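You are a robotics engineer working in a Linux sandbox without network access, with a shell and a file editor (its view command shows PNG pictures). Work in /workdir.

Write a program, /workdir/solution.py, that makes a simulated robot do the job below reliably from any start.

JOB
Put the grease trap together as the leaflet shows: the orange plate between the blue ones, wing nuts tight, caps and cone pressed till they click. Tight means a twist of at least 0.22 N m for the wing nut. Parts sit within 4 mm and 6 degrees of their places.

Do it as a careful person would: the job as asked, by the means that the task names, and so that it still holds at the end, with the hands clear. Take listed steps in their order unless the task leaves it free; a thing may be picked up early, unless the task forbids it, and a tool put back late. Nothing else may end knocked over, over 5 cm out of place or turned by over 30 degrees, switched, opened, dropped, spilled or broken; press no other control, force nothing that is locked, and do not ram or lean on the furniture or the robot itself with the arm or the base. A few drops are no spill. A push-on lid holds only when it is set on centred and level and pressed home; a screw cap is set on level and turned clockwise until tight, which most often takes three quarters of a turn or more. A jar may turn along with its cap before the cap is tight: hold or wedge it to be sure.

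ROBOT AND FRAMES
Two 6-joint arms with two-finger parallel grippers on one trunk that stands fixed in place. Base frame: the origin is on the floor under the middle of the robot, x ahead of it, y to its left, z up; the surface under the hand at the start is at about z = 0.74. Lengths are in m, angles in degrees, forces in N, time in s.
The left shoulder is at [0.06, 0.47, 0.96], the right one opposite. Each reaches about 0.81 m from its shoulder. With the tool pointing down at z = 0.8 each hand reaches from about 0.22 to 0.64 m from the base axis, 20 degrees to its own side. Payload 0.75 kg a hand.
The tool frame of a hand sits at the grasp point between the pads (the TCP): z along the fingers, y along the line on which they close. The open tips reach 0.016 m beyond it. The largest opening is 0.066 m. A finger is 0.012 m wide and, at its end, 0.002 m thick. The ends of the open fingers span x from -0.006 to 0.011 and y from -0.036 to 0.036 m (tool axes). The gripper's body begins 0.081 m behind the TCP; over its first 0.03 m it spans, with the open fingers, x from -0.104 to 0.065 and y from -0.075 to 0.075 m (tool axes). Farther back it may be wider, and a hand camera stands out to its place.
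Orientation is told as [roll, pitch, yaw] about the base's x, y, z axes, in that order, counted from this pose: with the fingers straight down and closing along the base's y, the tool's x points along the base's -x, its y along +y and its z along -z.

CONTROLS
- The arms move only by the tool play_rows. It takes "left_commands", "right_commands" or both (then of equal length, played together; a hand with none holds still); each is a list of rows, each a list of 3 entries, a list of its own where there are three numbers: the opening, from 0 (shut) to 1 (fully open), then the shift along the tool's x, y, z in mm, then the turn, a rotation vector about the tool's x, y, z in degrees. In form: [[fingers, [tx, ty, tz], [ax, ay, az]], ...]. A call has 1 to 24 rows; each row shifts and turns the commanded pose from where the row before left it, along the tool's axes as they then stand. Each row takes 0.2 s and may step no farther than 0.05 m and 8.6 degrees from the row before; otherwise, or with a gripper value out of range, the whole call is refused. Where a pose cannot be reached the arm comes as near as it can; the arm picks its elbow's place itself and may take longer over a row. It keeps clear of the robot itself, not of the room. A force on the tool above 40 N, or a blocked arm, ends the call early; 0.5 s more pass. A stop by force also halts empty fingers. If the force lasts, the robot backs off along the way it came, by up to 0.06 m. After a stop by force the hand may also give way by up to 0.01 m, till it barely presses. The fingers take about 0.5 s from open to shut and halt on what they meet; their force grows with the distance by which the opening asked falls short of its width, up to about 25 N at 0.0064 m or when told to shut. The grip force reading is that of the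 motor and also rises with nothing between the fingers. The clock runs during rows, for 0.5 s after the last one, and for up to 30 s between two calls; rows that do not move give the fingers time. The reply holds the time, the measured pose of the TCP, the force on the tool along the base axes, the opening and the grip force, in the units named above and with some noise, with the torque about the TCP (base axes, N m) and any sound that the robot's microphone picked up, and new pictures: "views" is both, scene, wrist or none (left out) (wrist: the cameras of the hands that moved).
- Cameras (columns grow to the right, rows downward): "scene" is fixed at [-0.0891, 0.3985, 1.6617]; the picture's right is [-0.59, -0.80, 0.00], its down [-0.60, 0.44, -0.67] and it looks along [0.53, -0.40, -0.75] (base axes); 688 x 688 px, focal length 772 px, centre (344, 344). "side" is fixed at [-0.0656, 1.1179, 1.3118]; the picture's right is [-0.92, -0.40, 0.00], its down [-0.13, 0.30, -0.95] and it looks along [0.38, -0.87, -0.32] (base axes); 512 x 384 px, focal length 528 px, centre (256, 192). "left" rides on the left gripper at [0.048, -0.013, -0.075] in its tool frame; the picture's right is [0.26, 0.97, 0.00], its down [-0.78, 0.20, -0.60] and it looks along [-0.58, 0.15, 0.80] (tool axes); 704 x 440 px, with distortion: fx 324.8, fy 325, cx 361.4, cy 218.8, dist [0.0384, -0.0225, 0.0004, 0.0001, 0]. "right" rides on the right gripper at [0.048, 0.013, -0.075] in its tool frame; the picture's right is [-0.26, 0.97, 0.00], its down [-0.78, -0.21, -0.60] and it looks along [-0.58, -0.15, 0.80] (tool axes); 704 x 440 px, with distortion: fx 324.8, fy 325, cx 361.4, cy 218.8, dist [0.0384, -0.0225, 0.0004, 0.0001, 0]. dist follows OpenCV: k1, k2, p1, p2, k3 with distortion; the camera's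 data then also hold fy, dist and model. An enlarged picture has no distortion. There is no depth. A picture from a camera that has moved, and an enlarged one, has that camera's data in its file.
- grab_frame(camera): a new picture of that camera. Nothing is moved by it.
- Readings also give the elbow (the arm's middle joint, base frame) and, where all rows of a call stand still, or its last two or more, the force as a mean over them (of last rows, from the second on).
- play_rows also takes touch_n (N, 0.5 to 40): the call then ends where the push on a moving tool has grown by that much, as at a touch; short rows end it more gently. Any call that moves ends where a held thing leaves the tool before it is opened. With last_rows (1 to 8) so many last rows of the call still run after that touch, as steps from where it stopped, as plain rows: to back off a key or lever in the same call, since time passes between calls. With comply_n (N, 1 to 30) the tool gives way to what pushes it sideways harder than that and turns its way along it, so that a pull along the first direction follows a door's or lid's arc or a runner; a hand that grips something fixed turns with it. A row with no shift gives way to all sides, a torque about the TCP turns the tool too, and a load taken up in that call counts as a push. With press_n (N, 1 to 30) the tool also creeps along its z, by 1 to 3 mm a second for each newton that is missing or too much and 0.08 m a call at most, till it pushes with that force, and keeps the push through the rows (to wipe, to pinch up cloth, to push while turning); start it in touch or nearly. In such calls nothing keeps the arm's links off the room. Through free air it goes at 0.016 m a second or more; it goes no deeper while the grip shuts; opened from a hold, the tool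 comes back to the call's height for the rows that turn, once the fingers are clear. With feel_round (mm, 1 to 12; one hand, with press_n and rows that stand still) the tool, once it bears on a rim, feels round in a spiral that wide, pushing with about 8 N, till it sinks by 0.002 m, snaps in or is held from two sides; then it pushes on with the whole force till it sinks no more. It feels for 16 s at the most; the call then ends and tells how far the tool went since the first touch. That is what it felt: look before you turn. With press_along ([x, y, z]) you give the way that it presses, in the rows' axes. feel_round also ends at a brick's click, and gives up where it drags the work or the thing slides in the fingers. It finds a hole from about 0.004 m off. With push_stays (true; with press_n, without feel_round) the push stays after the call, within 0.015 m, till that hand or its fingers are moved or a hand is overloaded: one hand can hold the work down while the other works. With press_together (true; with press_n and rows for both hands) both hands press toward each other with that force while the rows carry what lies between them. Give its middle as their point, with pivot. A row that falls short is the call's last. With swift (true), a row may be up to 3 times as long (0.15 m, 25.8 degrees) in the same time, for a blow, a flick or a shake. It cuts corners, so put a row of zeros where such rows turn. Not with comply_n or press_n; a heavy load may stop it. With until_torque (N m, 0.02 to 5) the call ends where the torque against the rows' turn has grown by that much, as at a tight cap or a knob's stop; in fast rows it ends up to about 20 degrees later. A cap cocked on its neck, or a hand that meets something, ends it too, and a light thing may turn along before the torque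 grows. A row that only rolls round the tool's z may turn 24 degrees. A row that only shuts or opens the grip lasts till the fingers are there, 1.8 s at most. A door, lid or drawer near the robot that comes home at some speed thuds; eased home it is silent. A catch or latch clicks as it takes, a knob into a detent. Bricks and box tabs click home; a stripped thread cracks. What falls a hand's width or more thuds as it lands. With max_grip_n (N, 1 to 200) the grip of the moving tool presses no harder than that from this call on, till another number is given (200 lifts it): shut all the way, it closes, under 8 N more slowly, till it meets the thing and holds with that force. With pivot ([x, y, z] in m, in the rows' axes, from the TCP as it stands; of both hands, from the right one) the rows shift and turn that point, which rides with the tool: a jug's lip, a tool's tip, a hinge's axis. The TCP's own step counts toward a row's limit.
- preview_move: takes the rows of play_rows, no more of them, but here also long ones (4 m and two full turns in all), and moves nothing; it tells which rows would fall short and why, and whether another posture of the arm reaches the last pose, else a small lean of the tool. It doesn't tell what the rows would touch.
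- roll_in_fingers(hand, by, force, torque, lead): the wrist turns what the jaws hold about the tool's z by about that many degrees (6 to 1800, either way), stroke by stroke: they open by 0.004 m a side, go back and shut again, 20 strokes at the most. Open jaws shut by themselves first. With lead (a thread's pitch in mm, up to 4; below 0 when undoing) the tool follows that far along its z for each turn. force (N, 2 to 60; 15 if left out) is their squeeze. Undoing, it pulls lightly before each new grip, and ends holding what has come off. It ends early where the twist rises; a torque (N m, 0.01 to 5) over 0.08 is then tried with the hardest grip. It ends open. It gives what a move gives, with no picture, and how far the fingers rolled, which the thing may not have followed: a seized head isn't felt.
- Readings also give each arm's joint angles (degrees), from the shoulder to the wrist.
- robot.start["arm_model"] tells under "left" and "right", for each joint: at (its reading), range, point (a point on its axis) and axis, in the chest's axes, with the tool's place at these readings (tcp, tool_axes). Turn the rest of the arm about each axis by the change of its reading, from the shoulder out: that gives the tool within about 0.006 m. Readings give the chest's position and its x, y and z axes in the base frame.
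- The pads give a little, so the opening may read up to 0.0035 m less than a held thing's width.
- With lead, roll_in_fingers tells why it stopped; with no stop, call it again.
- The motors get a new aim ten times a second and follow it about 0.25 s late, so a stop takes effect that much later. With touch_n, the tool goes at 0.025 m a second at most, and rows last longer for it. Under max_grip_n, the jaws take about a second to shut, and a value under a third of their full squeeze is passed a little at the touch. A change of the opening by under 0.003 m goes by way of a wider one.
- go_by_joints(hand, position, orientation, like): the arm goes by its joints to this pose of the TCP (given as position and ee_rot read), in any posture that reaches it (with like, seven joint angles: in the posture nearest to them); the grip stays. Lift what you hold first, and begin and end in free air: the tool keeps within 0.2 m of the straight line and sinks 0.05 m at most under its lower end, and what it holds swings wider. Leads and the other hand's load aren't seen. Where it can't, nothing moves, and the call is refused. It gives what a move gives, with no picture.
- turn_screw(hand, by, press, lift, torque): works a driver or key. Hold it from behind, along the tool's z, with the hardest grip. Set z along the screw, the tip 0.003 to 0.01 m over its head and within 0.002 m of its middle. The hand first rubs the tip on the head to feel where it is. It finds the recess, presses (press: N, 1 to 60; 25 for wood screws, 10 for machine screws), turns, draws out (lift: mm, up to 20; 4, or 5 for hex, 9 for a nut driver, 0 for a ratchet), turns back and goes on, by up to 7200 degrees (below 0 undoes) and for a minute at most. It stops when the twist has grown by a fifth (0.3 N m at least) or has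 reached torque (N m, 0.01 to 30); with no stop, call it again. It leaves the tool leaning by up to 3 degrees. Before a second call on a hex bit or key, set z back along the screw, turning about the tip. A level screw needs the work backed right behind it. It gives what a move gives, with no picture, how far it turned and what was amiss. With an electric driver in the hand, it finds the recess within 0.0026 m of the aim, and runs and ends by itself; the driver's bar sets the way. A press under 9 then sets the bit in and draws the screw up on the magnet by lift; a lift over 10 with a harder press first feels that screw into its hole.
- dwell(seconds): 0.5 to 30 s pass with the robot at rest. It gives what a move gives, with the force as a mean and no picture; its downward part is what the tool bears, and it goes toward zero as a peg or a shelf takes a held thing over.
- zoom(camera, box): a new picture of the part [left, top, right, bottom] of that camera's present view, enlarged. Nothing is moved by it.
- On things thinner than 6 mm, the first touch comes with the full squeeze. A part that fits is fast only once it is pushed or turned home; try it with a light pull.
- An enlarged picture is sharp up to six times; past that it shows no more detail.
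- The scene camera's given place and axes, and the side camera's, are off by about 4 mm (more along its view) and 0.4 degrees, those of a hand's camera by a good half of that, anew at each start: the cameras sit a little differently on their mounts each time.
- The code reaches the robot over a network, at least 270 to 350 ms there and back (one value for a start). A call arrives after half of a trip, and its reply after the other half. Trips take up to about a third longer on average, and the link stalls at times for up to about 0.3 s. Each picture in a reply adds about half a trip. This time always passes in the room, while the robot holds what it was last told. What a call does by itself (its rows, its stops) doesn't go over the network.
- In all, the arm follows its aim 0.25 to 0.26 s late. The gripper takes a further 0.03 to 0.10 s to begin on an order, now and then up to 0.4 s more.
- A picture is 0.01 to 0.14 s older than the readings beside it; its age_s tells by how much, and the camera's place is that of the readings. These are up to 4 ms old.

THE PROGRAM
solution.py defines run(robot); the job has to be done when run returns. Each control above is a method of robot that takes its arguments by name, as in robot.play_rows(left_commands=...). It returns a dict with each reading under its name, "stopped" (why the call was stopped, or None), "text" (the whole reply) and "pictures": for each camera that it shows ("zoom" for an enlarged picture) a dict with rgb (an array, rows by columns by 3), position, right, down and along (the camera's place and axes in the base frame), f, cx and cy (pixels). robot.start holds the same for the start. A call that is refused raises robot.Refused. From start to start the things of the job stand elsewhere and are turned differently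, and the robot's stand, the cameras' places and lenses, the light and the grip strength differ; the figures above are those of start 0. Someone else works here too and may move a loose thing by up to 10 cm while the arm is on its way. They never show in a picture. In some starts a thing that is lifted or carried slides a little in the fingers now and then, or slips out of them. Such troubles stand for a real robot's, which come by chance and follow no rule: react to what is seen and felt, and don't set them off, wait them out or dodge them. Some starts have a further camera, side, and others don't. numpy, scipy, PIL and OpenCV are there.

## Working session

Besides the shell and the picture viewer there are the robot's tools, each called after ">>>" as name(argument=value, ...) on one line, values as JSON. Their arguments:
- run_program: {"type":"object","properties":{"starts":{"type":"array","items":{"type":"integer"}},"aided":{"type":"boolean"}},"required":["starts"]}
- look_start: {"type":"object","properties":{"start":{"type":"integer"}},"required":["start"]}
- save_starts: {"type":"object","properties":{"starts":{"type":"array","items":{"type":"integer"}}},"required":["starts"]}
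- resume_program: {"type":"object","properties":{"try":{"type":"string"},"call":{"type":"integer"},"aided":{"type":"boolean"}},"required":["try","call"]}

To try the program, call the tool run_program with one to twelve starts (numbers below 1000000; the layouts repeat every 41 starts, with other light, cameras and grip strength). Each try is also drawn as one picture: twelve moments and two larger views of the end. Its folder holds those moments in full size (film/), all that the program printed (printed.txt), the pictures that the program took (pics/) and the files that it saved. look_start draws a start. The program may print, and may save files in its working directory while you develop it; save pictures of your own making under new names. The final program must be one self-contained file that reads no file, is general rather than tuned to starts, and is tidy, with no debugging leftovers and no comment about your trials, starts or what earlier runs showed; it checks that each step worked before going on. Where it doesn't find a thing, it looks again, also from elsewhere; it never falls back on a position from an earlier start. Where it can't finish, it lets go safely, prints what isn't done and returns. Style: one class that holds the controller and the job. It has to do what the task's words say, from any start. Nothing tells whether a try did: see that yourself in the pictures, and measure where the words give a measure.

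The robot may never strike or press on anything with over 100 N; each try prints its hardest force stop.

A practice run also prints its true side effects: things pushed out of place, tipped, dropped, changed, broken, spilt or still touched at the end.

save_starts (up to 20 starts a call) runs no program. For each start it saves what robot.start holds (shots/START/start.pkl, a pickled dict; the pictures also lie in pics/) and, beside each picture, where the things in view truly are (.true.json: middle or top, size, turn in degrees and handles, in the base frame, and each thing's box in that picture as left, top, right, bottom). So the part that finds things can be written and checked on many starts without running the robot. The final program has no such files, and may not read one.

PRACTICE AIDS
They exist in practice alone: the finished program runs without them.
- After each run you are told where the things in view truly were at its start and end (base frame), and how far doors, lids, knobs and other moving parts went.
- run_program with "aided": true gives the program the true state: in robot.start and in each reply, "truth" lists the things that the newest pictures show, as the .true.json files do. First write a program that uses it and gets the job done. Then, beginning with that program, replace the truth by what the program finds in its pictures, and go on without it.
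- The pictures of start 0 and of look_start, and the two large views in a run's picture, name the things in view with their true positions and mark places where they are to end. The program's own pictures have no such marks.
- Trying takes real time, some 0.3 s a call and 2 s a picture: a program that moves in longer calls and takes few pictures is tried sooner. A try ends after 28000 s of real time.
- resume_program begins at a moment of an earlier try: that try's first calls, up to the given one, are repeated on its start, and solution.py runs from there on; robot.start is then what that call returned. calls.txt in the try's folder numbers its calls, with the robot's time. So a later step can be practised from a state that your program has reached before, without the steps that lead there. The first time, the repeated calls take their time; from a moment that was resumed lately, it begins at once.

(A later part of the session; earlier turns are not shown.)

```bash
cd /workdir; cat src/h_look.py; cat dev/devjob.py; cat dev/sol_main.py; cat tmp/sum.sh
```

```text
    # ------------------------------------------------------------ looking

    def robot_pieces(self, hand):
        arm, tool = self.arms[hand], self.tool(hand)
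        return ([apply(tool, piece) for piece in finger_pieces(arm.opening) + body_pieces(hand)]
                + link_pieces(chain(hand, joints_for(hand, tool))))

    def lens(self, camera):
        """A camera's whole view as it now stands, with the robot blotted out."""
        view = Record(**vars(self.lenses[camera]))
        view.blind = np.zeros_like(view.blind)
        return self.place_view(view, camera)

    def place_view(self, view, camera):
        view.pose = self.pose(camera + " camera")
        for hand in HANDS:
            if hand == camera:
                blot(view, self.robot_pieces(hand)[:6], 4 if self.arms[hand].mount_known else 16)
            else:
                blot(view, self.robot_pieces(hand), int(0.006 * view.f / distance(view.pose, self.tool(hand))) + 2)
        return view

    def picture(self, camera, points=None):
        """A new picture from a camera, enlarged round the points if there are any."""
        lens = self.lenses[camera]
        low, high = np.zeros(2), lens.size
        if points is not None:
            pixels = project(self.lens(camera), points)
            half = np.minimum(max(np.max(np.ptp(pixels, axis=0) / lens.size) / 2, 1 / 12), 0.5) * lens.size
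            middle = np.clip((pixels.min(0) + pixels.max(0)) / 2, half, lens.size - half)
            low, high = middle - half, middle + half
        reply = self.call("zoom", camera=camera, box=[int(v) for v in (*low, *high)])
        view = view_of(reply["pictures"]["zoom"])
        if camera in HANDS:
            self.note_pose(camera, view.pose @ inv(self.arms[camera].mount))
            if not self.arms[camera].mount_known and self.arms[camera].opening > WIDEST - 0.001:
                self.arms[camera].mount_known = self.measure(view, camera, camera).good
        return self.place_view(view, camera)

    def measure(self, view, camera, name, *doubts):
        """Fits a thing, or the camera's own open fingers, in a picture, and learns from a good fit.

        `doubts` are ever wider ways in which the filter may be wrong; each is drawn on only if the fit is poor without.
        """
        shape, pose = OPEN_FINGERS if name in HANDS else shape_of(name), self.pose(name)
        pivot = apply(pose, PAD if name in HANDS else shape.middle)
        view.pose = self.pose(camera + " camera")
        gain = self.gain(name, pivot) - self.gain(camera + " camera", pivot)
        others = [] if name in HANDS else [(shape_of(n), p) for n, p in without(self.layout(), name).items()]
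        tries = []
        for root, least in zip([np.zeros_like(gain.T), *doubts], (0.45, 0.45, 0.6)):
            prior = gain @ (self.cov + root @ root.T) @ gain.T + SIGHT_ERROR ** 2
            found = fit([view], shape, pose, np.linalg.cholesky(prior), others, pivot)
            found.surprise = found.step @ np.linalg.solve(prior, found.step)
            found.good = found.count >= 30 and found.match > least and found.surprise < 36
            tries.append((found.good, found.match - 0.08 * len(tries), found, prior, root))
            if found.count < 30 or (found.good and found.match > 0.62):
                break
        _, _, found, prior, root = max(tries, key=lambda one: one[:2])
        if found.good:
            self.cov += root @ root.T
            self.learn(gain, prior, found)
        return found

    def leeway(self, rows, root):
        """A root of covariance over all the filter's unknowns, from one over these."""
        return np.eye(len(self.state))[:, rows] @ root

    def edge_count(self, view, name):
        """How many points of a thing's edges a picture is expected to show."""
        others = [(shape_of(n), pose) for n, pose in without(self.layout(), name).items()]
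        return len(contour(view, shape_of(name), self.pose(name), others).at)

    def take_bearings(self, view, camera, marks):
        """Measures those of the marks that are well in view, the plainest first; they tell where the camera is.

        If the plainest doesn't fit in a hand's picture, either it has moved or the hand is off.
        """
        counts = {name: self.edge_count(view, name) for name in marks
                  if name in self.layout() and self.bodies[name].holder not in HANDS}
        fits = {}
        for name in sorted(counts, key=counts.get, reverse=True):
            doubts = ()
            if camera in HANDS and not fits and counts[name] > 200:
                root = np.c_[self.leeway(self.bodies[self.bodies[name].holder or name].rows, 3 * NUDGE),
                             self.leeway(self.arms[camera].rows, ARM_ERROR / 2)]
                doubts = root / 4, root
            if counts[name] > 100:
                fits[name] = self.measure(view, camera, name, *doubts)
        return fits

    def look(self, camera, *names, points=None, marks=LANDMARKS):
        """Measures these things in a new picture, after the marks."""
        view = self.picture(camera, points)
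        fits = self.take_bearings(view, camera, [name for name in marks if name not in names])
        for name in names:
            slack = self.slack_of(name)
            doubts = () if slack is None else [self.leeway(self.bodies[name].rows, slack)]
            fits[name] = self.measure(view, camera, name, *doubts)
        return fits

    def slack_of(self, name):
        """How a thing may have moved unnoticed: slid in the fingers, or been nudged."""
        body = self.bodies[name]
        if body.holder in HANDS:
            return carried(inv(body.place) @ frame(PAD), np.zeros(3)) @ SLIDE
        if name in self.threaded:
            return HUB_SLIP
        return None if name in self.seated else MISFIT if body.holder else NUDGE

    def check(self, camera, name):
        """Measures a loose thing and those round it; one that is not in its place counts as lost."""
        layout = self.layout()
        near = [n for n in without(layout, name, *LANDMARKS)
                if not self.bodies[n].holder and distance(layout[n], layout[name]) < 0.14]
        fits = self.look(camera, name, *near)
        holder = self.bodies[name].holder
        stand = [found.good for n, found in fits.items() if n != name and holder in (n, self.bodies[n].holder)]
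        if fits[name].good:
            self.lost |= {n for n in near if fits[n].count > 60 and fits[n].match < 0.25}
        elif holder and (any(stand) or not stand):
            self.mislay(name)
        else:
            self.lost.add(holder or name)
        if self.lost:
            raise Setback("not where it was: " + ", ".join(sorted(self.lost)))

    def corners_of(self, name, margin=0.01):
        return box_round(shape_of(name), self.pose(name), margin)

    def top_of(self, name):
        return apply(self.pose(name), shape_of(name).points)[:, 2].max()
from lib import *
KNOWN=('stopped','text','clock','pictures','truth','taken','chest')
class Dev(V.GreaseTrapJob):
    def __init__(s,robot,state=None):
        s.f=open('log.txt','w',buffering=1); s.n=0; s.npic=0; s.t0=time.time(); s.truth=[]; s.im=None; s.clock=0
        if robot.start.get('clock',0)>0:
            here=np.r_[robot.start['left_position'],robot.start['right_position'],robot.start['left_joint angles'],robot.start['right_joint angles']] if 0 else np.r_[robot.start['left_position'],robot.start['right_position']]
            c=[(json.load(open(f)),f[:-5]+'.pkl') for f in sorted(glob.glob('/workdir/runs/*/cp_*.json'))][::-1]
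            state=min(c,key=lambda x:round(np.abs(np.array(x[0]['at'])-here).sum()+abs(x[0]['clock']-robot.start['clock'])*.00002,4))[1]
            s.way,s.hauled,s.plan=None,False,None; print('resuming',state)
        if state:
            s.robot=robot; s.__dict__.update(pickle.load(open(state,'rb'))); s.take_readings(robot.start) if 'left_position' in robot.start else None
        else: super().__init__(robot)
    def say(s,*a): print(f'[{s.n} t{s.clock:.0f} r{time.time()-s.t0:.0f}]',*a,file=s.f)
    def checkpoint(s,tag,**extra):
        s.flush(); s.call('dwell',seconds=.5)
        d={k:v for k,v in s.__dict__.items() if k not in('robot','f','t0','im') and k[0]!='_'}; d.update(extra)
        pickle.dump(d,open(f'cp_{s.n}_t{s.clock:.1f}_{tag.replace(" ","_")}.pkl','wb')); s.say('CHECKPOINT',tag)
        json.dump(dict(clock=s.clock,at=[float(v) for h in V.HANDS for v in s.arms[h].read[:3,3]]),open(f'cp_{s.n}_t{s.clock:.1f}_{tag.replace(" ","_")}.json','w'))
    def call(s,control,**a):
        s.n+=1
        r=super().call(control,**a); s.clock=r.get('clock',s.clock)
        if r.get('truth') and control in('zoom','grab_frame'): s.truth=r['truth']
        odd={k:v for k,v in r.items() if not k.startswith(('left_','right_','left joints','right joints')+KNOWN) and 'times' not in k}
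        odd={k:v for k,v in odd.items() if 'joints allow' not in k and 'stops so far' not in k}
        if odd or r['stopped']: s.say('  !!',control,r['stopped'],odd)
        return r
    def flush(s):
        if s.im is not None:
            cv2.imwrite(s.imname,s.im,[1,88]); s.im=None; v=s._view
            pickle.dump(dict(name=s.imname,png=cv2.imencode('.png',v.rgb)[1],blind=cv2.imencode('.png',v.blind)[1],f=v.f,centre=v.centre,pose=v.pose,layout=s._layout,fits=s._fits),open('views.pkl','ab'))
    def picture(s,camera,points=None):
        s.flush(); s.npic+=1; s.imname=f'v{s.npic:03d}_{camera}.jpg'
        v=super().picture(camera,points); s.im=v.rgb[:,:,::-1].copy()
        e=cv2.morphologyEx(v.blind,cv2.MORPH_GRADIENT,np.ones((2,2),np.uint8))>0; s.im[e]=(255,0,255)
        s.say('picture',s.imname); s._view=v; s._layout=s.layout(); s._fits={}; return v
    def measure(s,view,camera,name,*doubts):
        tr=np.trace(s.cov); f=super().measure(view,camera,name,*doubts); wide=' WIDE' if np.trace(s.cov)>tr+1e-9 else ''
        if s.im is not None: view.pose=s.pose(camera+' camera'); s._layout=s.layout(); s._fits[name]=f.match
        if f.count>=12:
            t=''
            if name not in V.HANDS:
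                P=s.pose(name); sh=V.shape_of(name); c=V.apply(P,(sh.low+sh.high)/2)
                c_=[x for x in s.truth if NAMES.get(x['name'])==name.split()[0]]
                if c_:
                    x=min(c_,key=lambda x:np.linalg.norm(x['centre']-c)); t=f"| est-true {(c-x['centre'])*1000} yaw {V.wrap(V.heading(P)-x['yaw'],180):.0f} lean {V.lean_of(P):.1f}/{x['tilt']}"
                if s.im is not None:
                    view.pose=s.pose(camera+' camera'); draw(view,sh,P,[(V.shape_of(n),p) for n,p in V.without(s.layout(),name).items()],im=s.im,col=(0,255,255) if f.good else (0,0,255))
            s.say(f'   {name:10s} {"ok " if f.good else "BAD"} m{f.match:.2f} n{f.count} s{f.surprise:.0f} step {f.step[:3]*1000} {np.degrees(f.step[3:])}'+wide,t)
        return f
    def drive(s,paths,**k):
        super().drive(paths,**k)
        for h,p in paths.items():
            d=V.difference(s.tool(h),p[-1]); a=s.arms[h]
            s.say(f' drive {h[0]} {len(p):2d} to {p[-1][:3,3].round(3)} miss {d[:3]*1000} {np.degrees(d[3:]).round(1)} F {a.load[:3]} op {a.opening*1000:.1f}',k if k else '')
    def set_opening(s,o,*hands):
        super().set_opening(o,*hands); s.say(' opening',round(o*1000,1),[round(s.arms[h].opening*1000,1) for h in hands])
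    def survey_by_truth(s):
        sys.path.insert(0,'/workdir/tmp'); import lays
        t=[x for x in s.robot.start['truth']]; best=min(range(41),key=lambda st:sum(min(np.linalg.norm(np.subtract(x['centre'],y['centre'])) for y in lays.D[st]) for x in t))
        L=lays.layout(best)
        for n,T in L.items(): s.add(n,T,V.spread([.003,.003,.0003],[.05,.05,1.5]))
        s.lost=set()
        xt,yt=L['tank'][:2,3]; s.bench=np.array([[xt-.29,yt-.70],[xt+.12,yt+.70]])
    def confirm(s,view,camera,name,figure,guess):
        s.say('  confirm',name,camera,guess[:3,3].round(3),round(V.heading(guess)))
        r=super().confirm(view,camera,name,figure,guess); s.say('  ->',r); return r
    def report(s):
        t=[x for x in s.robot.start.get('truth',[])]+list(s.truth)
        for n,P in s.layout().items():
            sh=V.shape_of(n); c=V.apply(P,sh.middle); c_=[x for x in t if NAMES.get(x['name'])==n.split()[0]]
            x=min(c_,key=lambda x:np.linalg.norm(x['centre']-c)) if c_ else None
            s.say(f'REPORT {n:10s}',P[:3,3].round(3),round(V.heading(P)),'' if x is None else f"est-true {(c-x['centre'])*1000} yaw {V.wrap(V.heading(P)-x['yaw']):.0f}")
        s.say('bench',s.bench.round(3).tolist(),'expected',(s.pose('tank')[:2,3]+np.array([[-.29,-.7],[.075,.7]])).round(3).tolist())
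    def set_down(s,p): s.say('SET DOWN',p.name,p.hand,p.goal[:3,3].round(3)); super().set_down(p)
    def press(s,h,f): super().press(h,f); s.say('PRESS',f,'height',round(s.height_of(s.plan)*1000,1),'clicked',s.clicked,s.arms[h].load)
    def tighten(s,n): s.checkpoint('tighten '+n); s.say('TIGHTEN',n); super().tighten(n)
    def play(s,aims,rest=0,**o):
        r=super().play(aims,rest,**o)
        if 'until_torque' in o or rest==3 or (len(aims)==1 and len([*aims.values()][0])>3 and np.isscalar([*aims.values()][0][0])):
            for h in aims: a=s.arms[h]; s.say(f' stroke q6 {a.q[5]:.1f} twist {s.twist_of(h):.2f} T {a.load[3:]} F {a.load[:3]} op {a.opening*1000:.1f} at {s.tool(h)[:3,3]*1000}')
        return r
    def take(s,p): s.say('TAKE',p.name,p.hand,'tilt',round(180-V.lean_of(p.goal@p.grip)),f'cost {p.cost:.1f}'); super().take(p)
    def haul(s,p): s.checkpoint('haul'); s.say('HAUL',p.way[-1][:3,3]); super().haul(p)
    def insert(s,p): s.say('INSERT',p.name); super().insert(p); s.say('RESTS',round(s.height_of(p)*1000,1))
    def find_bench(s): b=super().find_bench(); s.say('FIND bench',(b-s.pose('tank')[:2,3]).round(3).tolist()); return b
    def find_lost(s): s.say('FIND',s.lost); super().find_lost()
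    def advance(s):
        n=(len(s.seated),s.bench is None,s.hauled)
        try: super().advance()
        except V.Setback as e: s.say('SETBACK',e); s.checkpoint('setback'); raise
        if (len(s.seated),s.bench is None,s.hauled)!=n: s.checkpoint([m for m in V.SEATS if m in s.seated][-1] if s.seated else 'hauled' if s.hauled else 'surveyed')
    def recover(s):
        s.say('RECOVER')
        try: super().recover()
        except V.Setback as e: s.say('SETBACK in recover',e); raise
import sys; sys.path.insert(0,'/workdir/dev')
from devjob import *
def run(robot):
    J=Dev(robot)
    try: J.run()
    finally: J.flush()
#!/bin/bash
for r in "$@"; do echo "== $r"; grep -hE "CHECKPOINT|TAKE|INSERT|SET DOWN|HAUL|TIGHTEN|FIND|SETBACK|RECOVER|!!|RESTS|PRESS" /workdir/runs/$r/log.txt | grep -v "grown by" | cut -c1-${W:-150}; done
```

>>> run_program(starts=[72,73,74,75], aided=false)

```text
start 72: the program ran to its end; ended at 1509 s after 765 calls; force stops 0; side effects: none; picture: runs/042_start72/film.png
truly, at the start (base frame, m): baffle plate middle [0.61, 0.29, 0.801], turned -60.0 degrees; weir plate middle [0.582, 0.337, 0.801], turned -60.0 degrees; baffle plate middle [0.638, 0.243, 0.801], turned -60.0 degrees; scrap basket middle [0.374, 0.09, 0.774], turned 155.0 degrees; standpipe middle [0.37, 0.278, 0.782], turned -40.0 degrees; trap lid middle [0.392, -0.503, 0.756], turned -77.0 degrees; pipe cap middle [0.401, -0.039, 0.748], turned 107.0 degrees; wing nut middle [0.338, -0.051, 0.752], turned -144.0 degrees; wing nut middle [0.306, -0.13, 0.752], turned -175.0 degrees; inlet cone middle [0.414, -0.156, 0.768], turned 100.0 degrees; vent cap middle [0.321, -0.205, 0.749], turned 125.0 degrees; grease trap tank middle [0.535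, -0.05, 0.808], turned -90.0 degrees
truly, at the end (base frame, m): baffle plate middle [0.373, -0.033, 0.801], turned -89.0 degrees; weir plate middle [0.372, 0.017, 0.801], turned -89.0 degrees; baffle plate middle [0.368, 0.068, 0.801], turned -89.0 degrees; scrap basket middle [0.367, 0.117, 0.818], turned 91.0 degrees; standpipe middle [0.373, -0.075, 0.79], turned -8.0 degrees; trap lid middle [0.372, 0.024, 0.875], turned -89.0 degrees; pipe cap middle [0.373, -0.075, 0.83], turned -46.0 degrees; wing nut middle [0.367, 0.175, 0.876], turned 105.0 degrees; wing nut middle [0.374, -0.129, 0.876], turned 17.0 degrees; inlet cone middle [0.369, 0.117, 0.892], turned -82.0 degrees; vent cap middle [0.374, -0.074, 0.873], turned -64.0 degrees
The grease trap is put together.

start 73: the program ran to its end; ended at 1465 s after 741 calls; force stops 0; side effects: none; picture: runs/042_start73/film.png
truly, at the start (base frame, m): baffle plate middle [0.662, 0.238, 0.801], turned -69.0 degrees; weir plate middle [0.642, 0.289, 0.801], turned -69.0 degrees; baffle plate middle [0.682, 0.186, 0.801], turned -69.0 degrees; scrap basket middle [0.411, 0.229, 0.774], turned 47.0 degrees; standpipe middle [0.401, 0.025, 0.782], turned -56.0 degrees; trap lid middle [0.53, -0.477, 0.756], turned -69.0 degrees; pipe cap middle [0.432, -0.042, 0.748], turned 75.0 degrees; wing nut middle [0.364, -0.04, 0.752], turned -81.0 degrees; wing nut middle [0.364, -0.144, 0.752], turned -69.0 degrees; inlet cone middle [0.44, -0.156, 0.768], turned 111.0 degrees; vent cap middle [0.452, -0.253, 0.749], turned 102.0 degrees
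truly, at the end (base frame, m): baffle plate middle [0.384, -0.036, 0.801], turned -89.0 degrees; weir plate middle [0.385, 0.013, 0.801], turned -89.0 degrees; baffle plate middle [0.382, 0.063, 0.801], turned -89.0 degrees; scrap basket middle [0.382, 0.114, 0.818], turned -90.0 degrees; standpipe middle [0.386, -0.079, 0.79], turned 154.0 degrees; trap lid middle [0.384, 0.018, 0.875], turned -89.0 degrees; pipe cap middle [0.386, -0.079, 0.83], turned -80.0 degrees; wing nut middle [0.381, 0.17, 0.876], turned -81.0 degrees; wing nut middle [0.386, -0.134, 0.876], turned -164.0 degrees; inlet cone middle [0.383, 0.111, 0.892], turned -56.0 degrees; vent cap middle [0.386, -0.08, 0.873], turned 136.0 degrees
The grease trap is put together.

start 74: the program ran to its end; ended at 1525 s after 757 calls; force stops 0; side effects: none; picture: runs/042_start74/film.png
truly, at the start (base frame, m): baffle plate middle [0.648, 0.223, 0.801], turned -91.0 degrees; weir plate middle [0.65, 0.278, 0.801], turned -91.0 degrees; baffle plate middle [0.647, 0.168, 0.801], turned -91.0 degrees; scrap basket middle [0.398, 0.164, 0.774], turned 147.0 degrees; standpipe middle [0.345, 0.043, 0.782], turned 71.0 degrees; trap lid middle [0.517, -0.398, 0.756], turned -168.0 degrees; pipe cap middle [0.46, -0.082, 0.748], turned 79.0 degrees; wing nut middle [0.351, -0.034, 0.752], turned 164.0 degrees; wing nut middle [0.385, -0.114, 0.752], turned -98.0 degrees; inlet cone middle [0.447, -0.176, 0.768], turned 82.0 degrees; vent cap middle [0.375, -0.221, 0.749], turned 74.0 degrees; grease trap tank middle [0.585, -0.05, 0.808], turned -90.0 degrees; slotted drying block middle [0.648, 0.223, 0.767], turned -91.0 degrees
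truly, at the end (base frame, m): baffle plate middle [0.38, -0.031, 0.801], turned -89.0 degrees; weir plate middle [0.379, 0.019, 0.801], turned -89.0 degrees; baffle plate middle [0.378, 0.069, 0.801], turned -89.0 degrees; scrap basket middle [0.38, 0.119, 0.818], turned 90.0 degrees; standpipe middle [0.38, -0.073, 0.79], turned -74.0 degrees; trap lid middle [0.378, 0.026, 0.875], turned -89.0 degrees; pipe cap middle [0.38, -0.073, 0.83], turned -90.0 degrees; wing nut middle [0.377, 0.177, 0.876], turned 104.0 degrees; wing nut middle [0.381, -0.127, 0.876], turned -124.0 degrees; inlet cone middle [0.377, 0.119, 0.892], turned -145.0 degrees; vent cap middle [0.38, -0.072, 0.873], turned -163.0 degrees
Setback: the part has slipped out of the fingers
The grease trap is put together.

start 75: the program ran to its end; ended at 1514 s after 726 calls; force stops 0; side effects: none; picture: runs/042_start75/film.png
truly, at the start (base frame, m): baffle plate middle [0.658, 0.244, 0.801], turned -118.0 degrees; weir plate middle [0.683, 0.293, 0.801], turned -118.0 degrees; baffle plate middle [0.632, 0.196, 0.801], turned -118.0 degrees; scrap basket middle [0.445, 0.212, 0.774], turned 175.0 degrees; standpipe middle [0.378, 0.008, 0.782], turned 56.0 degrees; trap lid middle [0.499, -0.539, 0.756], turned 63.0 degrees; pipe cap middle [0.437, -0.105, 0.748], turned 90.0 degrees; wing nut middle [0.373, -0.134, 0.752], turned -134.0 degrees; wing nut middle [0.366, -0.262, 0.752], turned -110.0 degrees; inlet cone middle [0.458, -0.197, 0.768], turned 87.0 degrees; vent cap middle [0.46, -0.263, 0.749], turned -65.0 degrees; grease trap tank middle [0.585, -0.1, 0.808], turned -90.0 degrees
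truly, at the end (base frame, m): baffle plate middle [0.379, -0.042, 0.801], turned -89.0 degrees; weir plate middle [0.38, 0.008, 0.801], turned -89.0 degrees; baffle plate middle [0.377, 0.059, 0.801], turned -89.0 degrees; scrap basket middle [0.377, 0.109, 0.818], turned 91.0 degrees; standpipe middle [0.381, -0.084, 0.79], turned -90.0 degrees; trap lid middle [0.379, 0.013, 0.875], turned -89.0 degrees; pipe cap middle [0.381, -0.084, 0.83], turned -88.0 degrees; wing nut middle [0.376, 0.165, 0.876], turned 133.0 degrees; wing nut middle [0.381, -0.138, 0.876], turned 29.0 degrees; inlet cone middle [0.378, 0.106, 0.892], turned -56.0 degrees; vent cap middle [0.38, -0.085, 0.873], turned -25.0 degrees
Setback: the part has slipped out of the fingers
The grease trap is put together.
```

```bash
cd /workdir; ls runs | tail -6; W=130 tmp/sum.sh 042_start74 | grep -vE "CHECKPOINT" | head -90; grep -h "twist" runs/042_start7*/log.txt | awk '{for(i=1;i<=NF;i++) if($i=="twist" && $(i+1)>0.45) print $1,$2,$(i+1)}'
```

```text
040_start68
041_start68
042_start72
042_start73
042_start74
042_start75
== 042_start74
[2 t0 r3] FIND {'pipe', 'lid', 'vent', 'cone', 'nut in', 'cap', 'baffle in', 'baffle out', 'nut out', 'rack', 'tank', 'weir', 'bas
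[42 t96 r128] FIND bench [[-0.28, -0.678], [0.075, 0.652]]
[43 t98 r129] TAKE basket left tilt 0 cost 0.1
[54 t122 r157] SET DOWN basket left [0.42 0.31 0.74]
[65 t140 r181] TAKE pipe right tilt 10 cost 0.1
[75 t165 r208] SET DOWN pipe right [ 0.44 -0.27  0.74]
[88 t187 r243] TAKE cap right tilt 20 cost 1.0
[96 t205 r267] SET DOWN cap right [ 0.52 -0.27  0.74]
[109 t235 r315] TAKE nut in left tilt 10 cost 0.6
[119 t259 r341] SET DOWN nut in left [0.42 0.43 0.74]
[132 t283 r377] TAKE nut out right tilt 0 cost 0.5
[141 t306 r404] SET DOWN nut out right [ 0.38 -0.29  0.74]
[153 t327 r436] TAKE cone right tilt 0 cost 0.0
[160 t341 r454] SET DOWN cone right [ 0.52 -0.59  0.74]
[173 t366 r491] HAUL [0.38 0.02 0.74]
[191 t402 r540]   !! play_rows stopped in row 5 (left hand): the held thing left the tool; the commanded pose is now the measured 
[191 t402 r540] SETBACK the part has slipped out of the fingers
[192 t403 r542] RECOVER
[202 t418 r560] FIND {'tank'}
[209 t441 r585] HAUL [0.38 0.02 0.74]
[241 t501 r672] TAKE basket left tilt 0 cost 0.2
[250 t522 r696] INSERT basket
[273 t554 r746] RESTS 0.5
[280 t563 r760] TAKE baffle in left tilt 35 cost 3.9
[287 t577 r779] INSERT baffle in
[313 t612 r835] RESTS -1.2
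[319 t620 r846] TAKE baffle out left tilt 28 cost 2.0
[328 t635 r866] INSERT baffle out
[362 t681 r933] RESTS -1.3
[368 t690 r947] TAKE weir left tilt 20 cost 0.9
[375 t703 r963] INSERT weir
[408 t748 r1028] RESTS -1.1
[414 t756 r1039] TAKE pipe right tilt 10 cost 0.7
[425 t781 r1066] INSERT pipe
[436 t822 r1140]   !! play_rows None {'the right tool went since the first touch': [0.0016, -0.0008, -0.0031]}
[436 t822 r1140] PRESS 9 height -4.8 clicked set() [ 1.3   4.4   8.9   0.02 -0.01 -0.02]
[438 t823 r1145] RESTS -1.8
[444 t833 r1158] TAKE cap right tilt 0 cost 0.3
[452 t852 r1180] INSERT cap
[473 t882 r1234]   !! play_rows None {'heard': 'snap'}
[473 t882 r1234] RESTS 0.6
[478 t890 r1244] TAKE lid right tilt 10 cost 0.6
[487 t906 r1264] INSERT lid
[509 t937 r1322] RESTS 2.9
[515 t946 r1333] TAKE nut in left tilt 0 cost 1.4
[525 t969 r1360] INSERT nut in
[536 t1000 r1425]   !! play_rows None {'the left tool went since the first touch': [0.0003, -0.0003, -0.0008]}
[536 t1000 r1425] PRESS 5 height 8.0 clicked {'cap'} [ 1.7  -4.9   8.6   0.31  0.19 -0.06]
[538 t1001 r1429] RESTS 8.0
[545 t1014 r1449] TIGHTEN nut in
[591 t1164 r1693]   !! play_rows stopped in row 11 (left hand): the torque grew by the amount asked; the commanded pose is now the
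[603 t1182 r1730] TAKE nut out right tilt 0 cost 1.3
[613 t1203 r1758] INSERT nut out
[623 t1231 r1816]   !! play_rows stopped in row 4 (right hand): it sank and bears again, or is held from two sides; the commanded 
[623 t1231 r1816] PRESS 5 height 8.4 clicked {'cap'} [-0.1  -0.5  -0.7   0.18 -0.14  0.04]
[625 t1232 r1820] RESTS 7.5
[632 t1246 r1844] TIGHTEN nut out
[677 t1380 r2053]   !! play_rows stopped in row 9 (right hand): the torque grew by the amount asked; the commanded pose is now the
[687 t1394 r2082] TAKE cone right tilt 35 cost 1.9
[695 t1411 r2105] INSERT cone
[718 t1452 r2181]   !! play_rows None {'heard': 'snap'}
[718 t1452 r2181] RESTS 0.0
[723 t1461 r2192] TAKE vent right tilt 10 cost 1.3
[732 t1479 r2214] INSERT vent
[750 t1509 r2273]   !! play_rows None {'heard': 'snap'}
[750 t1509 r2273] RESTS -1.6
[589 t1125 0.49
[590 t1126 0.59
[688 t1367 0.53
[565 t1081 0.52
[671 t1333 0.47
[672 t1334 0.55
[596 t1171 0.46
[597 t1173 0.61
[680 t1384 0.48
[681 t1386 0.56
[564 t1148 0.48
[565 t1150 0.63
[658 t1388 0.47
[659 t1389 0.57
```

```bash
cd /workdir; W=130 tmp/sum.sh 042_start75 | grep -vE "CHECKPOINT" | head -90; cat tmp/stats.py; python tmp/stats.py 042_start72 042_start73 042_start74 042_start75
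```

```text
== 042_start75
[2 t0 r4] FIND {'cone', 'baffle in', 'lid', 'tank', 'rack', 'baffle out', 'cap', 'pipe', 'weir', 'nut in', 'vent', 'nut out', 'bas
[19 t18 r57] FIND bench [[-0.28, -0.694], [0.076, 0.693]]
[20 t36 r59] TAKE basket left tilt 0 cost 0.1
[32 t65 r92] SET DOWN basket left [0.43 0.3  0.74]
[44 t86 r121] TAKE pipe right tilt 10 cost 0.2
[61 t125 r167] SET DOWN pipe right [ 0.41 -0.34  0.74]
[75 t149 r201] TAKE cap right tilt 20 cost 1.0
[83 t168 r223] SET DOWN cap right [ 0.55 -0.3   0.74]
[96 t198 r272] TAKE nut in left tilt 39 cost 3.4
[109 t237 r313] SET DOWN nut in left [0.43 0.42 0.74]
[123 t268 r357] TAKE cone right tilt 0 cost 0.0
[132 t294 r386] SET DOWN cone right [ 0.41 -0.42  0.74]
[145 t318 r422] HAUL [0.39 0.02 0.74]
[179 t390 r522] TAKE basket left tilt 0 cost 0.2
[190 t413 r547] INSERT basket
[211 t443 r590] RESTS 2.1
[217 t452 r600] TAKE baffle in left tilt 20 cost 3.1
[224 t464 r616] INSERT baffle in
[253 t504 r679] RESTS -1.6
[259 t513 r691] TAKE baffle out left tilt 35 cost 1.9
[266 t526 r709] INSERT baffle out
[294 t566 r774] RESTS -0.5
[300 t575 r786] TAKE weir left tilt 28 cost 1.4
[308 t591 r805]   !! play_rows stopped in row 9 (left hand): the held thing left the tool; the commanded pose is now the measured 
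[308 t591 r805] SETBACK the part has slipped out of the fingers
[309 t592 r806] RECOVER
[315 t601 r815] FIND {'weir'}
[324 t630 r849] TAKE weir left tilt 28 cost 1.3
[332 t644 r866] INSERT weir
[360 t684 r925] RESTS -0.8
[366 t692 r937] TAKE pipe right tilt 10 cost 0.8
[377 t722 r969] INSERT pipe
[392 t757 r1025]   !! play_rows stopped in row 4 (right hand): it sank and bears again, or is held from two sides; the commanded p
[392 t757 r1025] PRESS 9 height 10.7 clicked set() [ 3.8   6.1   3.5   0.    0.23 -0.04]
[407 t792 r1090]   !! play_rows None {'the right tool went since the first touch': [0.0, 0.0017, -0.003]}
[407 t792 r1090] PRESS 9 height -4.8 clicked set() [ 5.9   8.7   9.   -0.03  0.38 -0.11]
[409 t793 r1094] RESTS -2.5
[415 t804 r1108] TAKE cap right tilt 0 cost 0.3
[423 t823 r1128] INSERT cap
[439 t848 r1174]   !! play_rows None {'heard': 'snap'}
[439 t848 r1174] RESTS 0.7
[444 t856 r1183] TAKE lid right tilt 20 cost 1.0
[453 t877 r1207] INSERT lid
[479 t919 r1276] RESTS 1.4
[485 t928 r1288] TAKE nut in left tilt 0 cost 1.5
[495 t954 r1315] INSERT nut in
[507 t979 r1362]   !! play_rows stopped in row 4 (left hand): it sank and bears again, or is held from two sides; the commanded po
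[507 t979 r1362] PRESS 5 height 6.2 clicked {'cap'} [-0.9   0.9   0.2  -0.13 -0.19  0.  ]
[509 t980 r1366] RESTS 6.9
[516 t994 r1389] TIGHTEN nut in
[560 t1142 r1633]   !! play_rows stopped in row 11 (left hand): the torque grew by the amount asked; the commanded pose is now the
[571 t1159 r1666] TAKE nut out right tilt 0 cost 1.9
[585 t1193 r1703] INSERT nut out
[597 t1221 r1763]   !! play_rows stopped in row 4 (right hand): it sank and bears again, or is held from two sides; the commanded 
[597 t1221 r1763] PRESS 5 height 7.6 clicked {'cap'} [-2.   -2.3  -0.8   0.22 -0.25  0.01]
[599 t1222 r1768] RESTS 7.6
[606 t1236 r1791] TIGHTEN nut out
[651 t1376 r2012]   !! play_rows stopped in row 10 (right hand): the torque grew by the amount asked; the commanded pose is now th
[665 t1398 r2056] TAKE cone right tilt 35 cost 2.1
[672 t1412 r2073] INSERT cone
[689 t1444 r2138]   !! play_rows None {'heard': 'snap'}
[689 t1444 r2138] RESTS 1.2
[694 t1452 r2149] TAKE vent right tilt 0 cost 1.0
[704 t1476 r2175] INSERT vent
[719 t1499 r2219]   !! play_rows None {'heard': 'snap'}
[719 t1499 r2219] RESTS -1.5
import re,sys,glob,numpy as np
rows=[]
for r in sys.argv[1:]:
    pics=[]
    for l in open(f'/workdir/runs/{r}/log.txt'):
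        m=re.search(r'picture (v\d+_\w+)',l)
        if m: pics.append((m[1],[]))
        m=re.search(r'\]    (\w+(?: in| out)?) +(ok|BAD) +m([\d.]+) n(\d+) s(\d+)',l)
        if m and pics: pics[-1][1].append((m[1],m[2],float(m[3]),int(m[4]),int(m[5])))
    print('==',r,len(pics))
    for p,f in pics:
        g=[x for x in f if x[3]>=30]
        if not g: continue
        w=sum(x[2]*x[3] for x in g)/sum(x[3] for x in g)
        if w<.6 or any(x[1]=='BAD' or x[4]>20 for x in g): print(p,f'{w:.2f}',' | '.join(f'{x[0]} {x[1]} m{x[2]} n{x[3]} s{x[4]}' for x in g))
== 042_start72 144
v016_right 0.58 lid ok m0.58 n435 s4
v056_scene 0.74 tank ok m0.81 n245 s3 | baffle in ok m0.71 n568 s23
v076_left 0.80 pipe ok m0.82 n70 s8 | tank ok m0.79 n98 s30
v077_left 0.74 tank ok m0.69 n282 s4 | lid BAD m0.64 n178 s48 | pipe ok m0.88 n219 s16
v082_right 0.60 tank ok m0.6 n202 s7 | pipe ok m0.52 n76 s23 | cap ok m0.66 n96 s0
v128_right 0.56 lid ok m0.54 n336 s1 | nut out ok m0.61 n168 s1
v129_right 0.57 lid ok m0.55 n324 s2 | nut out ok m0.61 n165 s0
v130_right 0.57 lid ok m0.54 n318 s1 | nut out ok m0.62 n166 s0
v131_right 0.56 lid ok m0.53 n329 s1 | nut out ok m0.61 n159 s0
v132_right 0.56 lid ok m0.55 n313 s1 | nut out ok m0.58 n158 s0
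v133_right 0.57 lid ok m0.55 n338 s1 | nut out ok m0.6 n159 s0
== 042_start73 149
v007_scene 0.72 basket ok m0.72 n655 s24
v062_left 0.78 tank ok m0.75 n339 s1 | basket ok m0.8 n417 s29
v087_right 0.77 tank ok m0.78 n327 s16 | lid ok m0.8 n268 s12 | pipe ok m0.74 n282 s21
v093_right 0.74 rack ok m0.72 n298 s2 | tank ok m0.72 n189 s21 | lid ok m0.76 n316 s7
v096_scene 0.72 tank ok m0.71 n208 s29 | lid ok m0.72 n715 s7
v105_left 0.74 nut in ok m0.74 n171 s33
v125_right 0.68 nut out ok m0.68 n181 s23
== 042_start74 143
v028_left 0.76 rack ok m0.81 n194 s1 | basket ok m0.74 n409 s24
v036_right 0.81 lid ok m0.83 n419 s3 | tank ok m0.7 n116 s30 | cap ok m0.86 n105 s1
v060_scene 0.83 tank ok m0.79 n291 s3 | basket ok m0.86 n329 s32
v067_scene 0.73 tank ok m0.79 n249 s6 | baffle in ok m0.7 n561 s27
v073_scene 0.74 tank ok m0.79 n220 s7 | baffle out ok m0.72 n535 s25
v084_right 0.61 tank ok m0.81 n147 s31 | pipe ok m0.53 n366 s0
v085_scene 0.72 tank ok m0.59 n169 s25 | pipe ok m0.85 n158 s18
v088_right 0.74 tank ok m0.74 n342 s6 | lid ok m0.75 n223 s13 | pipe ok m0.72 n306 s24
v121_right 0.72 lid ok m0.75 n534 s1 | tank ok m0.7 n51 s26 | nut out ok m0.66 n200 s1
v124_right 0.63 nut out ok m0.62 n199 s23 | tank ok m0.68 n62 s6
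== 042_start75 138
v007_scene 0.65 basket ok m0.65 n662 s31
v044_scene 0.79 tank ok m0.77 n147 s5 | basket ok m0.83 n67 s29
v088_right 0.78 lid ok m0.78 n208 s25
v099_left 0.59 nut in ok m0.59 n177 s1
v102_left 0.54 nut in ok m0.54 n174 s8
v119_right 0.30 nut out BAD m0.3 n176 s16
v120_right 0.66 lid ok m0.66 n108 s2 | nut out ok m0.66 n160 s21
```

View /workdir/runs/042_start74/film.png

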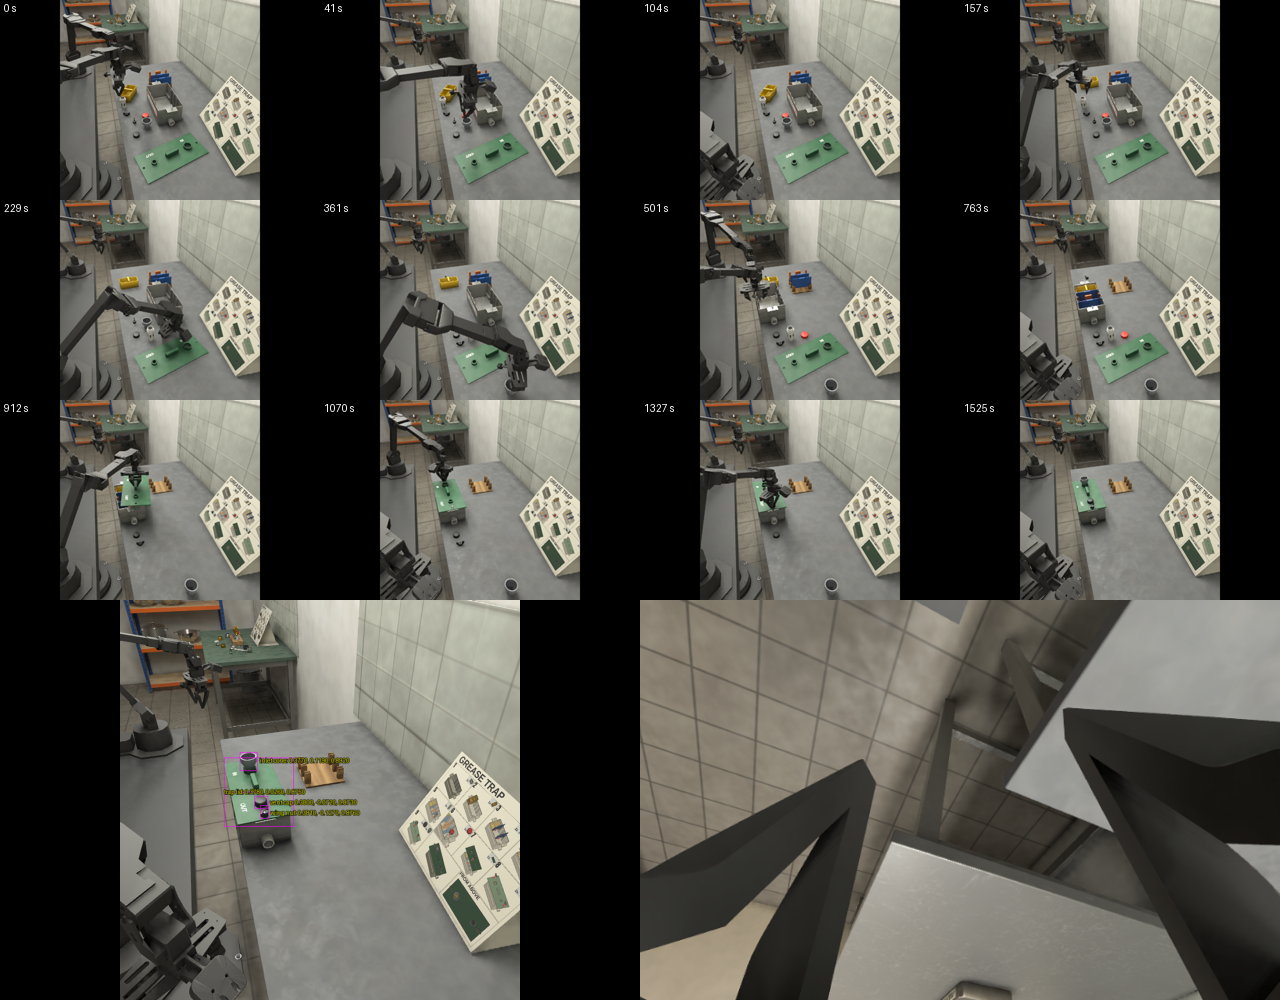

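```bash
cd /workdir; for r in runs/042_start7*; do echo $r $(stat -c %y $r/v001_*.jpg | cut -c12-19) $(stat -c %y $r/log.txt | cut -c12-19); done; nproc; free -g | head -2
sed -n '/v075_/,/v085_/p' runs/042_start72/log.txt | cut -c1-170 | head -80
```

```text
runs/042_start72 16:00:47 16:39:03
runs/042_start73 16:00:46 16:37:14
runs/042_start74 16:00:46 16:38:57
runs/042_start75 16:00:44 16:38:02
2
               total        used        free      shared  buff/cache   available
Mem:               3           0           3           0           0           3
[380 t693 r967] picture v075_left.jpg
[380 t693 r967]    tank       ok  m0.62 n145 s8 step [-0.92 -0.55  0.18] [-0.28  0.29 -0.17] 
[380 t693 r967]    pipe       ok  m0.69 n286 s2 step [0.06 0.28 0.09] [ 0.22  0.07 -0.1 ] 
[381 t696 r969]  drive l  1 to [ 0.37 -0.07  0.87] miss [ 0.77  1.67 -2.  ] [0.1 0.  0.2] F [-7.1 10.6  0.9] op 30.7 
[382 t697 r971]  drive l  1 to [ 0.37 -0.07  0.87] miss [ 0.46 -0.44 -0.79] [-0.   0.1  0.2] F [-8.  11.6 -1.3] op 30.7 
[383 t698 r973]  drive l  1 to [ 0.37 -0.07  0.87] miss [ 0.36 -0.44  1.61] [-0.  -0.1 -0.2] F [ 5.7 -8.   0.3] op 30.7 
[384 t699 r974]  drive l  1 to [ 0.37 -0.07  0.87] miss [-0.41 -0.04 -0.09] [-0.   0.1 -0.1] F [  7.2 -10.2   0.1] op 30.7 
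[385 t719 r1014]   !! play_rows None {'the left tool went since the first touch': [0.0004, 0.0003, -0.0005]}
[385 t719 r1014] PRESS 9 height -2.0 clicked set() [ 1.8  -2.4  13.    0.32  0.45 -0.05]
[387 t720 r1019] picture v076_left.jpg
[387 t720 r1019]    pipe       ok  m0.82 n70 s8 step [ 0.13  0.46 -0.5 ] [0.2  0.05 0.06] 
[387 t720 r1019]    tank       ok  m0.79 n98 s30 step [ 1.15  4.05 -2.49] [-1.22  0.06 -0.88] WIDE 
[387 t720 r1019] RESTS -1.1
[388 t722 r1022]  drive l  1 to [ 0.37 -0.08  0.84] miss [ 1.4  0.3 -0.3] [-0.   0.1  0.2] F [-2.8  4.8 -1.5] op 30.3 {'free': False}
[389 t724 r1024]  opening 44.0 [44.2]
[390 t726 r1026]  drive l  4 to [ 0.37 -0.08  0.86] miss [ 1.6  -0.05 -3.02] [0.2 0.1 0.4] F [ 0.7 -0.8 -5.5] op 44.2 
[391 t728 r1027]  drive l  3 to [ 0.37 -0.08  0.89] miss [-0.09  1.17  0.62] [-0.2 -0.3  0. ] F [ 0.4 -0.2 -5.4] op 66.2 {'rest': 2}
[392 t728 r1029] picture v077_left.jpg
[392 t728 r1029]    tank       ok  m0.69 n282 s4 step [-0.9  -2.02  0.07] [-0.32 -0.13  0.67] 
[392 t728 r1029]    lid        BAD m0.64 n178 s48 step [ 1.12  3.1  -6.41] [0.76 0.04 0.12] 
[392 t728 r1029]    pipe       ok  m0.88 n219 s16 step [ 0.09 -1.21 -1.72] [ 1.87  0.15 -0.04] 
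[393 t730 r1030] CHECKPOINT pipe
[393 t730 r1030] TAKE cap right tilt 0 cost 0.3
[395 t737 r1037]  drive l 27 to [0.25 0.54 0.96] miss [ 5.52 -1.88  5.28] [-0.6 -1.1 -0.4] F [6.6 1.8 1.1] op 66.2 {'rest': 2}
[397 t745 r1044]  drive r 29 to [ 0.4  -0.24  0.81] miss [-0.36  0.58 -2.21] [ 0.2  0.4 -0.7] F [-5.4 -4.2  0.6] op 66.2 {'rest': 2}
[398 t745 r1045] picture v078_right.jpg
[398 t745 r1045]    lid        ok  m0.81 n160 s1 step [ 0.48 -0.02  0.29] [-0.12 -0.1  -0.06] 
[398 t745 r1045]    cap        ok  m0.88 n89 s1 step [ 0.29 -0.17 -0.54] [ 0.06 -0.05 -0.18] 
[398 t745 r1045]    nut out    ok  m0.74 n30 s0 step [ 0.12 -0.01  0.16] [ 0.06 -0.02 -0.07] 
[399 t747 r1047]  drive r  3 to [ 0.4  -0.24  0.78] miss [0.32 1.9  0.12] [ 0.  -0.3  0.3] F [1.1 0.9 3.9] op 54.7 
[400 t749 r1048]  drive r  3 to [ 0.4  -0.24  0.76] miss [-2.2   0.5  -1.83] [-0.1  0.3  0.1] F [ 0.2 -0.2  3. ] op 54.7 
[401 t750 r1049]  drive r  1 to [ 0.4  -0.24  0.76] miss [ 0.79 -0.66 -0.86] [0.1 0.  0.1] F [-1.8 -0.8 -4.2] op 54.7 
[402 t752 r1051]  opening 0 [39.5]
[403 t754 r1054]  drive r  5 to [ 0.4  -0.24  0.8 ] miss [-0.14 -0.77 -0.84] [-0.1 -0.1 -0.1] F [-0.8  0.1 -6.6] op 39.5 {'rest': 2}
[404 t754 r1056] picture v079_right.jpg
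[404 t754 r1056]    lid        ok  m0.82 n159 s1 step [ 0.08 -0.48  0.54] [-0.15 -0.01 -0.03] 
[404 t754 r1056]    cap        ok  m0.88 n92 s2 step [1.18 0.89 0.28] [ 0.25 -0.06  0.1 ] 
[404 t754 r1056] INSERT cap
[405 t760 r1064]  drive r 22 to [ 0.37 -0.07  0.89] miss [1.4  0.04 1.49] [-0.1 -0.2  0.2] F [1.7 1.2 3.6] op 39.5 {'rest': 2}
[406 t760 r1066] picture v080_right.jpg
[406 t760 r1066]    rack       ok  m0.70 n436 s3 step [-0.58 -0.73 -1.03] [-0.04 -0.18 -0.1 ] 
[406 t760 r1066]    tank       ok  m0.61 n246 s17 step [ 1.09 -3.69  0.35] [ 0.1   0.33 -0.02] 
[406 t760 r1066]    pipe       ok  m0.47 n196 s7 step [-0.54 -0.6  -0.35] [-0.41 -0.25 -0.05] 
[406 t760 r1066]    cap        ok  m0.63 n97 s3 step [-0.06 -0.03  0.62] [-0.01  0.37  0.5 ] 
[407 t763 r1070]  drive r  4 to [ 0.37 -0.07  0.86] miss [ 0.42 -1.28  0.19] [-0.2 -0.1 -0.3] F [2.1 1.2 2.6] op 39.5 
[408 t763 r1071] picture v081_scene.jpg
[408 t763 r1072]    tank       ok  m0.59 n160 s10 step [ 0.03 -1.81  0.16] [-0.02  0.01  0.24] 
[408 t763 r1072]    cap        ok  m0.95 n35 s0 step [0.04 0.22 0.3 ] [ 0.16 -0.09  0.07] 
[409 t763 r1074] picture v082_right.jpg
[409 t763 r1074]    tank       ok  m0.60 n202 s7 step [0.02 0.25 0.67] [0.41 0.1  0.27] 
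[409 t763 r1074]    pipe       ok  m0.52 n76 s23 step [0.6  1.49 0.32] [0.03 0.09 0.19] 
[409 t763 r1074]    cap        ok  m0.66 n96 s0 step [-0.06 -0.1   0.03] [ 0.07 -0.07  0.07] 
[410 t766 r1076]  drive r  1 to [ 0.37 -0.07  0.86] miss [-1.57 -0.38 -0.58] [-0.1 -0.1 -0. ] F [-6.  -6.8  1.2] op 39.5 
[411 t767 r1078]  drive r  1 to [ 0.37 -0.07  0.86] miss [-0.69  0.51 -1.09] [-0.1 -0.   0.1] F [-6.  -8.   1.3] op 39.5 
[412 t768 r1080]  drive r  1 to [ 0.37 -0.07  0.86] miss [0.16 0.62 1.65] [0.2 0.1 0.2] F [-3.9 -3.5  1.3] op 39.5 
[413 t770 r1081]  drive r  1 to [ 0.37 -0.07  0.86] miss [0.04 0.44 0.12] [0.3 0.  0.2] F [0.3 2.  3.3] op 39.5 
[414 t771 r1083]  drive r  1 to [ 0.37 -0.07  0.85] miss [0.66 0.15 0.91] [ 0.2 -0.1 -0.1] F [-0.1  0.5  3.2] op 39.5 {'free': False}
[415 t772 r1085]  drive r  1 to [ 0.37 -0.07  0.85] miss [1.04 0.08 1.79] [ 0.2 -0.3 -0.2] F [1.3 1.  3.1] op 39.5 {'free': False}
[416 t774 r1087]  drive r  1 to [ 0.37 -0.07  0.85] miss [ 0.35 -0.54  0.  ] [-0.1 -0.  -0.2] F [-1.3 -1.4  2.2] op 39.5 {'free': False}
[417 t775 r1089]  drive r  1 to [ 0.37 -0.07  0.84] miss [ 0.13 -0.64 -0.22] [-0.2  0.1 -0.1] F [0.6 1.6 2.6] op 39.5 {'free': False}
[418 t776 r1092]  drive r  1 to [ 0.37 -0.07  0.84] miss [ 0.91 -0.01  1.05] [ 0. -0. -0.] F [-0.7 -1.3  5.1] op 39.5 {'free': False}
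[419 t777 r1094]  drive r  1 to [ 0.37 -0.07  0.84] miss [1.08 0.8  2.95] [ 0.2 -0.1 -0. ] F [-0.5  0.6  7.6] op 39.5 {'free': False}
[420 t778 r1097]   !! play_rows None {'heard': 'snap'}
[420 t778 r1097]  drive r  1 to [ 0.38 -0.07  0.84] miss [-0.8   0.1   0.79] [0.  0.  0.1] F [ 0.9  3.4 13.3] op 39.5 {'rest': 2, 'free': False, 'push': [0, 0, -6]}
[420 t778 r1097] RESTS -0.3
[421 t780 r1099]  drive r  1 to [ 0.37 -0.07  0.84] miss [-0.09 -0.11  0.32] [-0.1  0.  -0. ] F [1.6 3.2 0.2] op 39.5 {'free': False}
[422 t781 r1101]  opening 48.8 [48.6]
[423 t783 r1102]  drive r  5 to [ 0.38 -0.07  0.86] miss [ 1.37 -0.8  -2.52] [-0.3 -0.  -0.1] F [ 0.4  0.  -5.9] op 48.6 
[424 t785 r1104]  drive r  3 to [ 0.38 -0.07  0.89] miss [ 1.09 -1.06  0.54] [-0.   0.2 -0. ] F [ 1.5  1.  -6.2] op 65.3 {'rest': 2}
[425 t786 r1105] CHECKPOINT cap
[425 t786 r1105] TAKE lid right tilt 10 cost 1.1
[427 t794 r1112]  drive r 30 to [ 0.39 -0.5   0.82] miss [0.52 0.16 3.27] [ 0.4 -0.9  0. ] F [2.1 0.7 4.2] op 65.3 {'rest': 2}
[428 t794 r1114] picture v083_right.jpg
[428 t794 r1114]    tank       ok  m0.73 n103 s16 step [ 5.36 -0.88  1.53] [ 0.24 -0.78 -1.96] 
[428 t794 r1114]    lid        ok  m0.59 n473 s20 step [0.64 0.74 0.43] [0.05 0.81 0.44] 
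[429 t797 r1116]  drive r  4 to [ 0.39 -0.5   0.8 ] miss [-0.29 -0.07  0.27] [-0.2  0.1 -0.1] F [ 0.  -0.4  3.4] op 30.3 
[430 t799 r1118]  drive r  3 to [ 0.39 -0.5   0.77] miss [0.22 0.3  0.59] [-0.1  0.4 -0.3] F [-1.2 -0.4  3.8] op 30.3 
[431 t800 r1119]  opening 0 [15.2]
[432 t802 r1122]  drive r  4 to [ 0.39 -0.5   0.8 ] miss [-1.32 -0.77 -3.65] [-0.1  0.2  0.4] F [ 2.8 -1.4 -9.3] op 15.2 {'rest': 2}
[433 t802 r1124] picture v084_right.jpg
```

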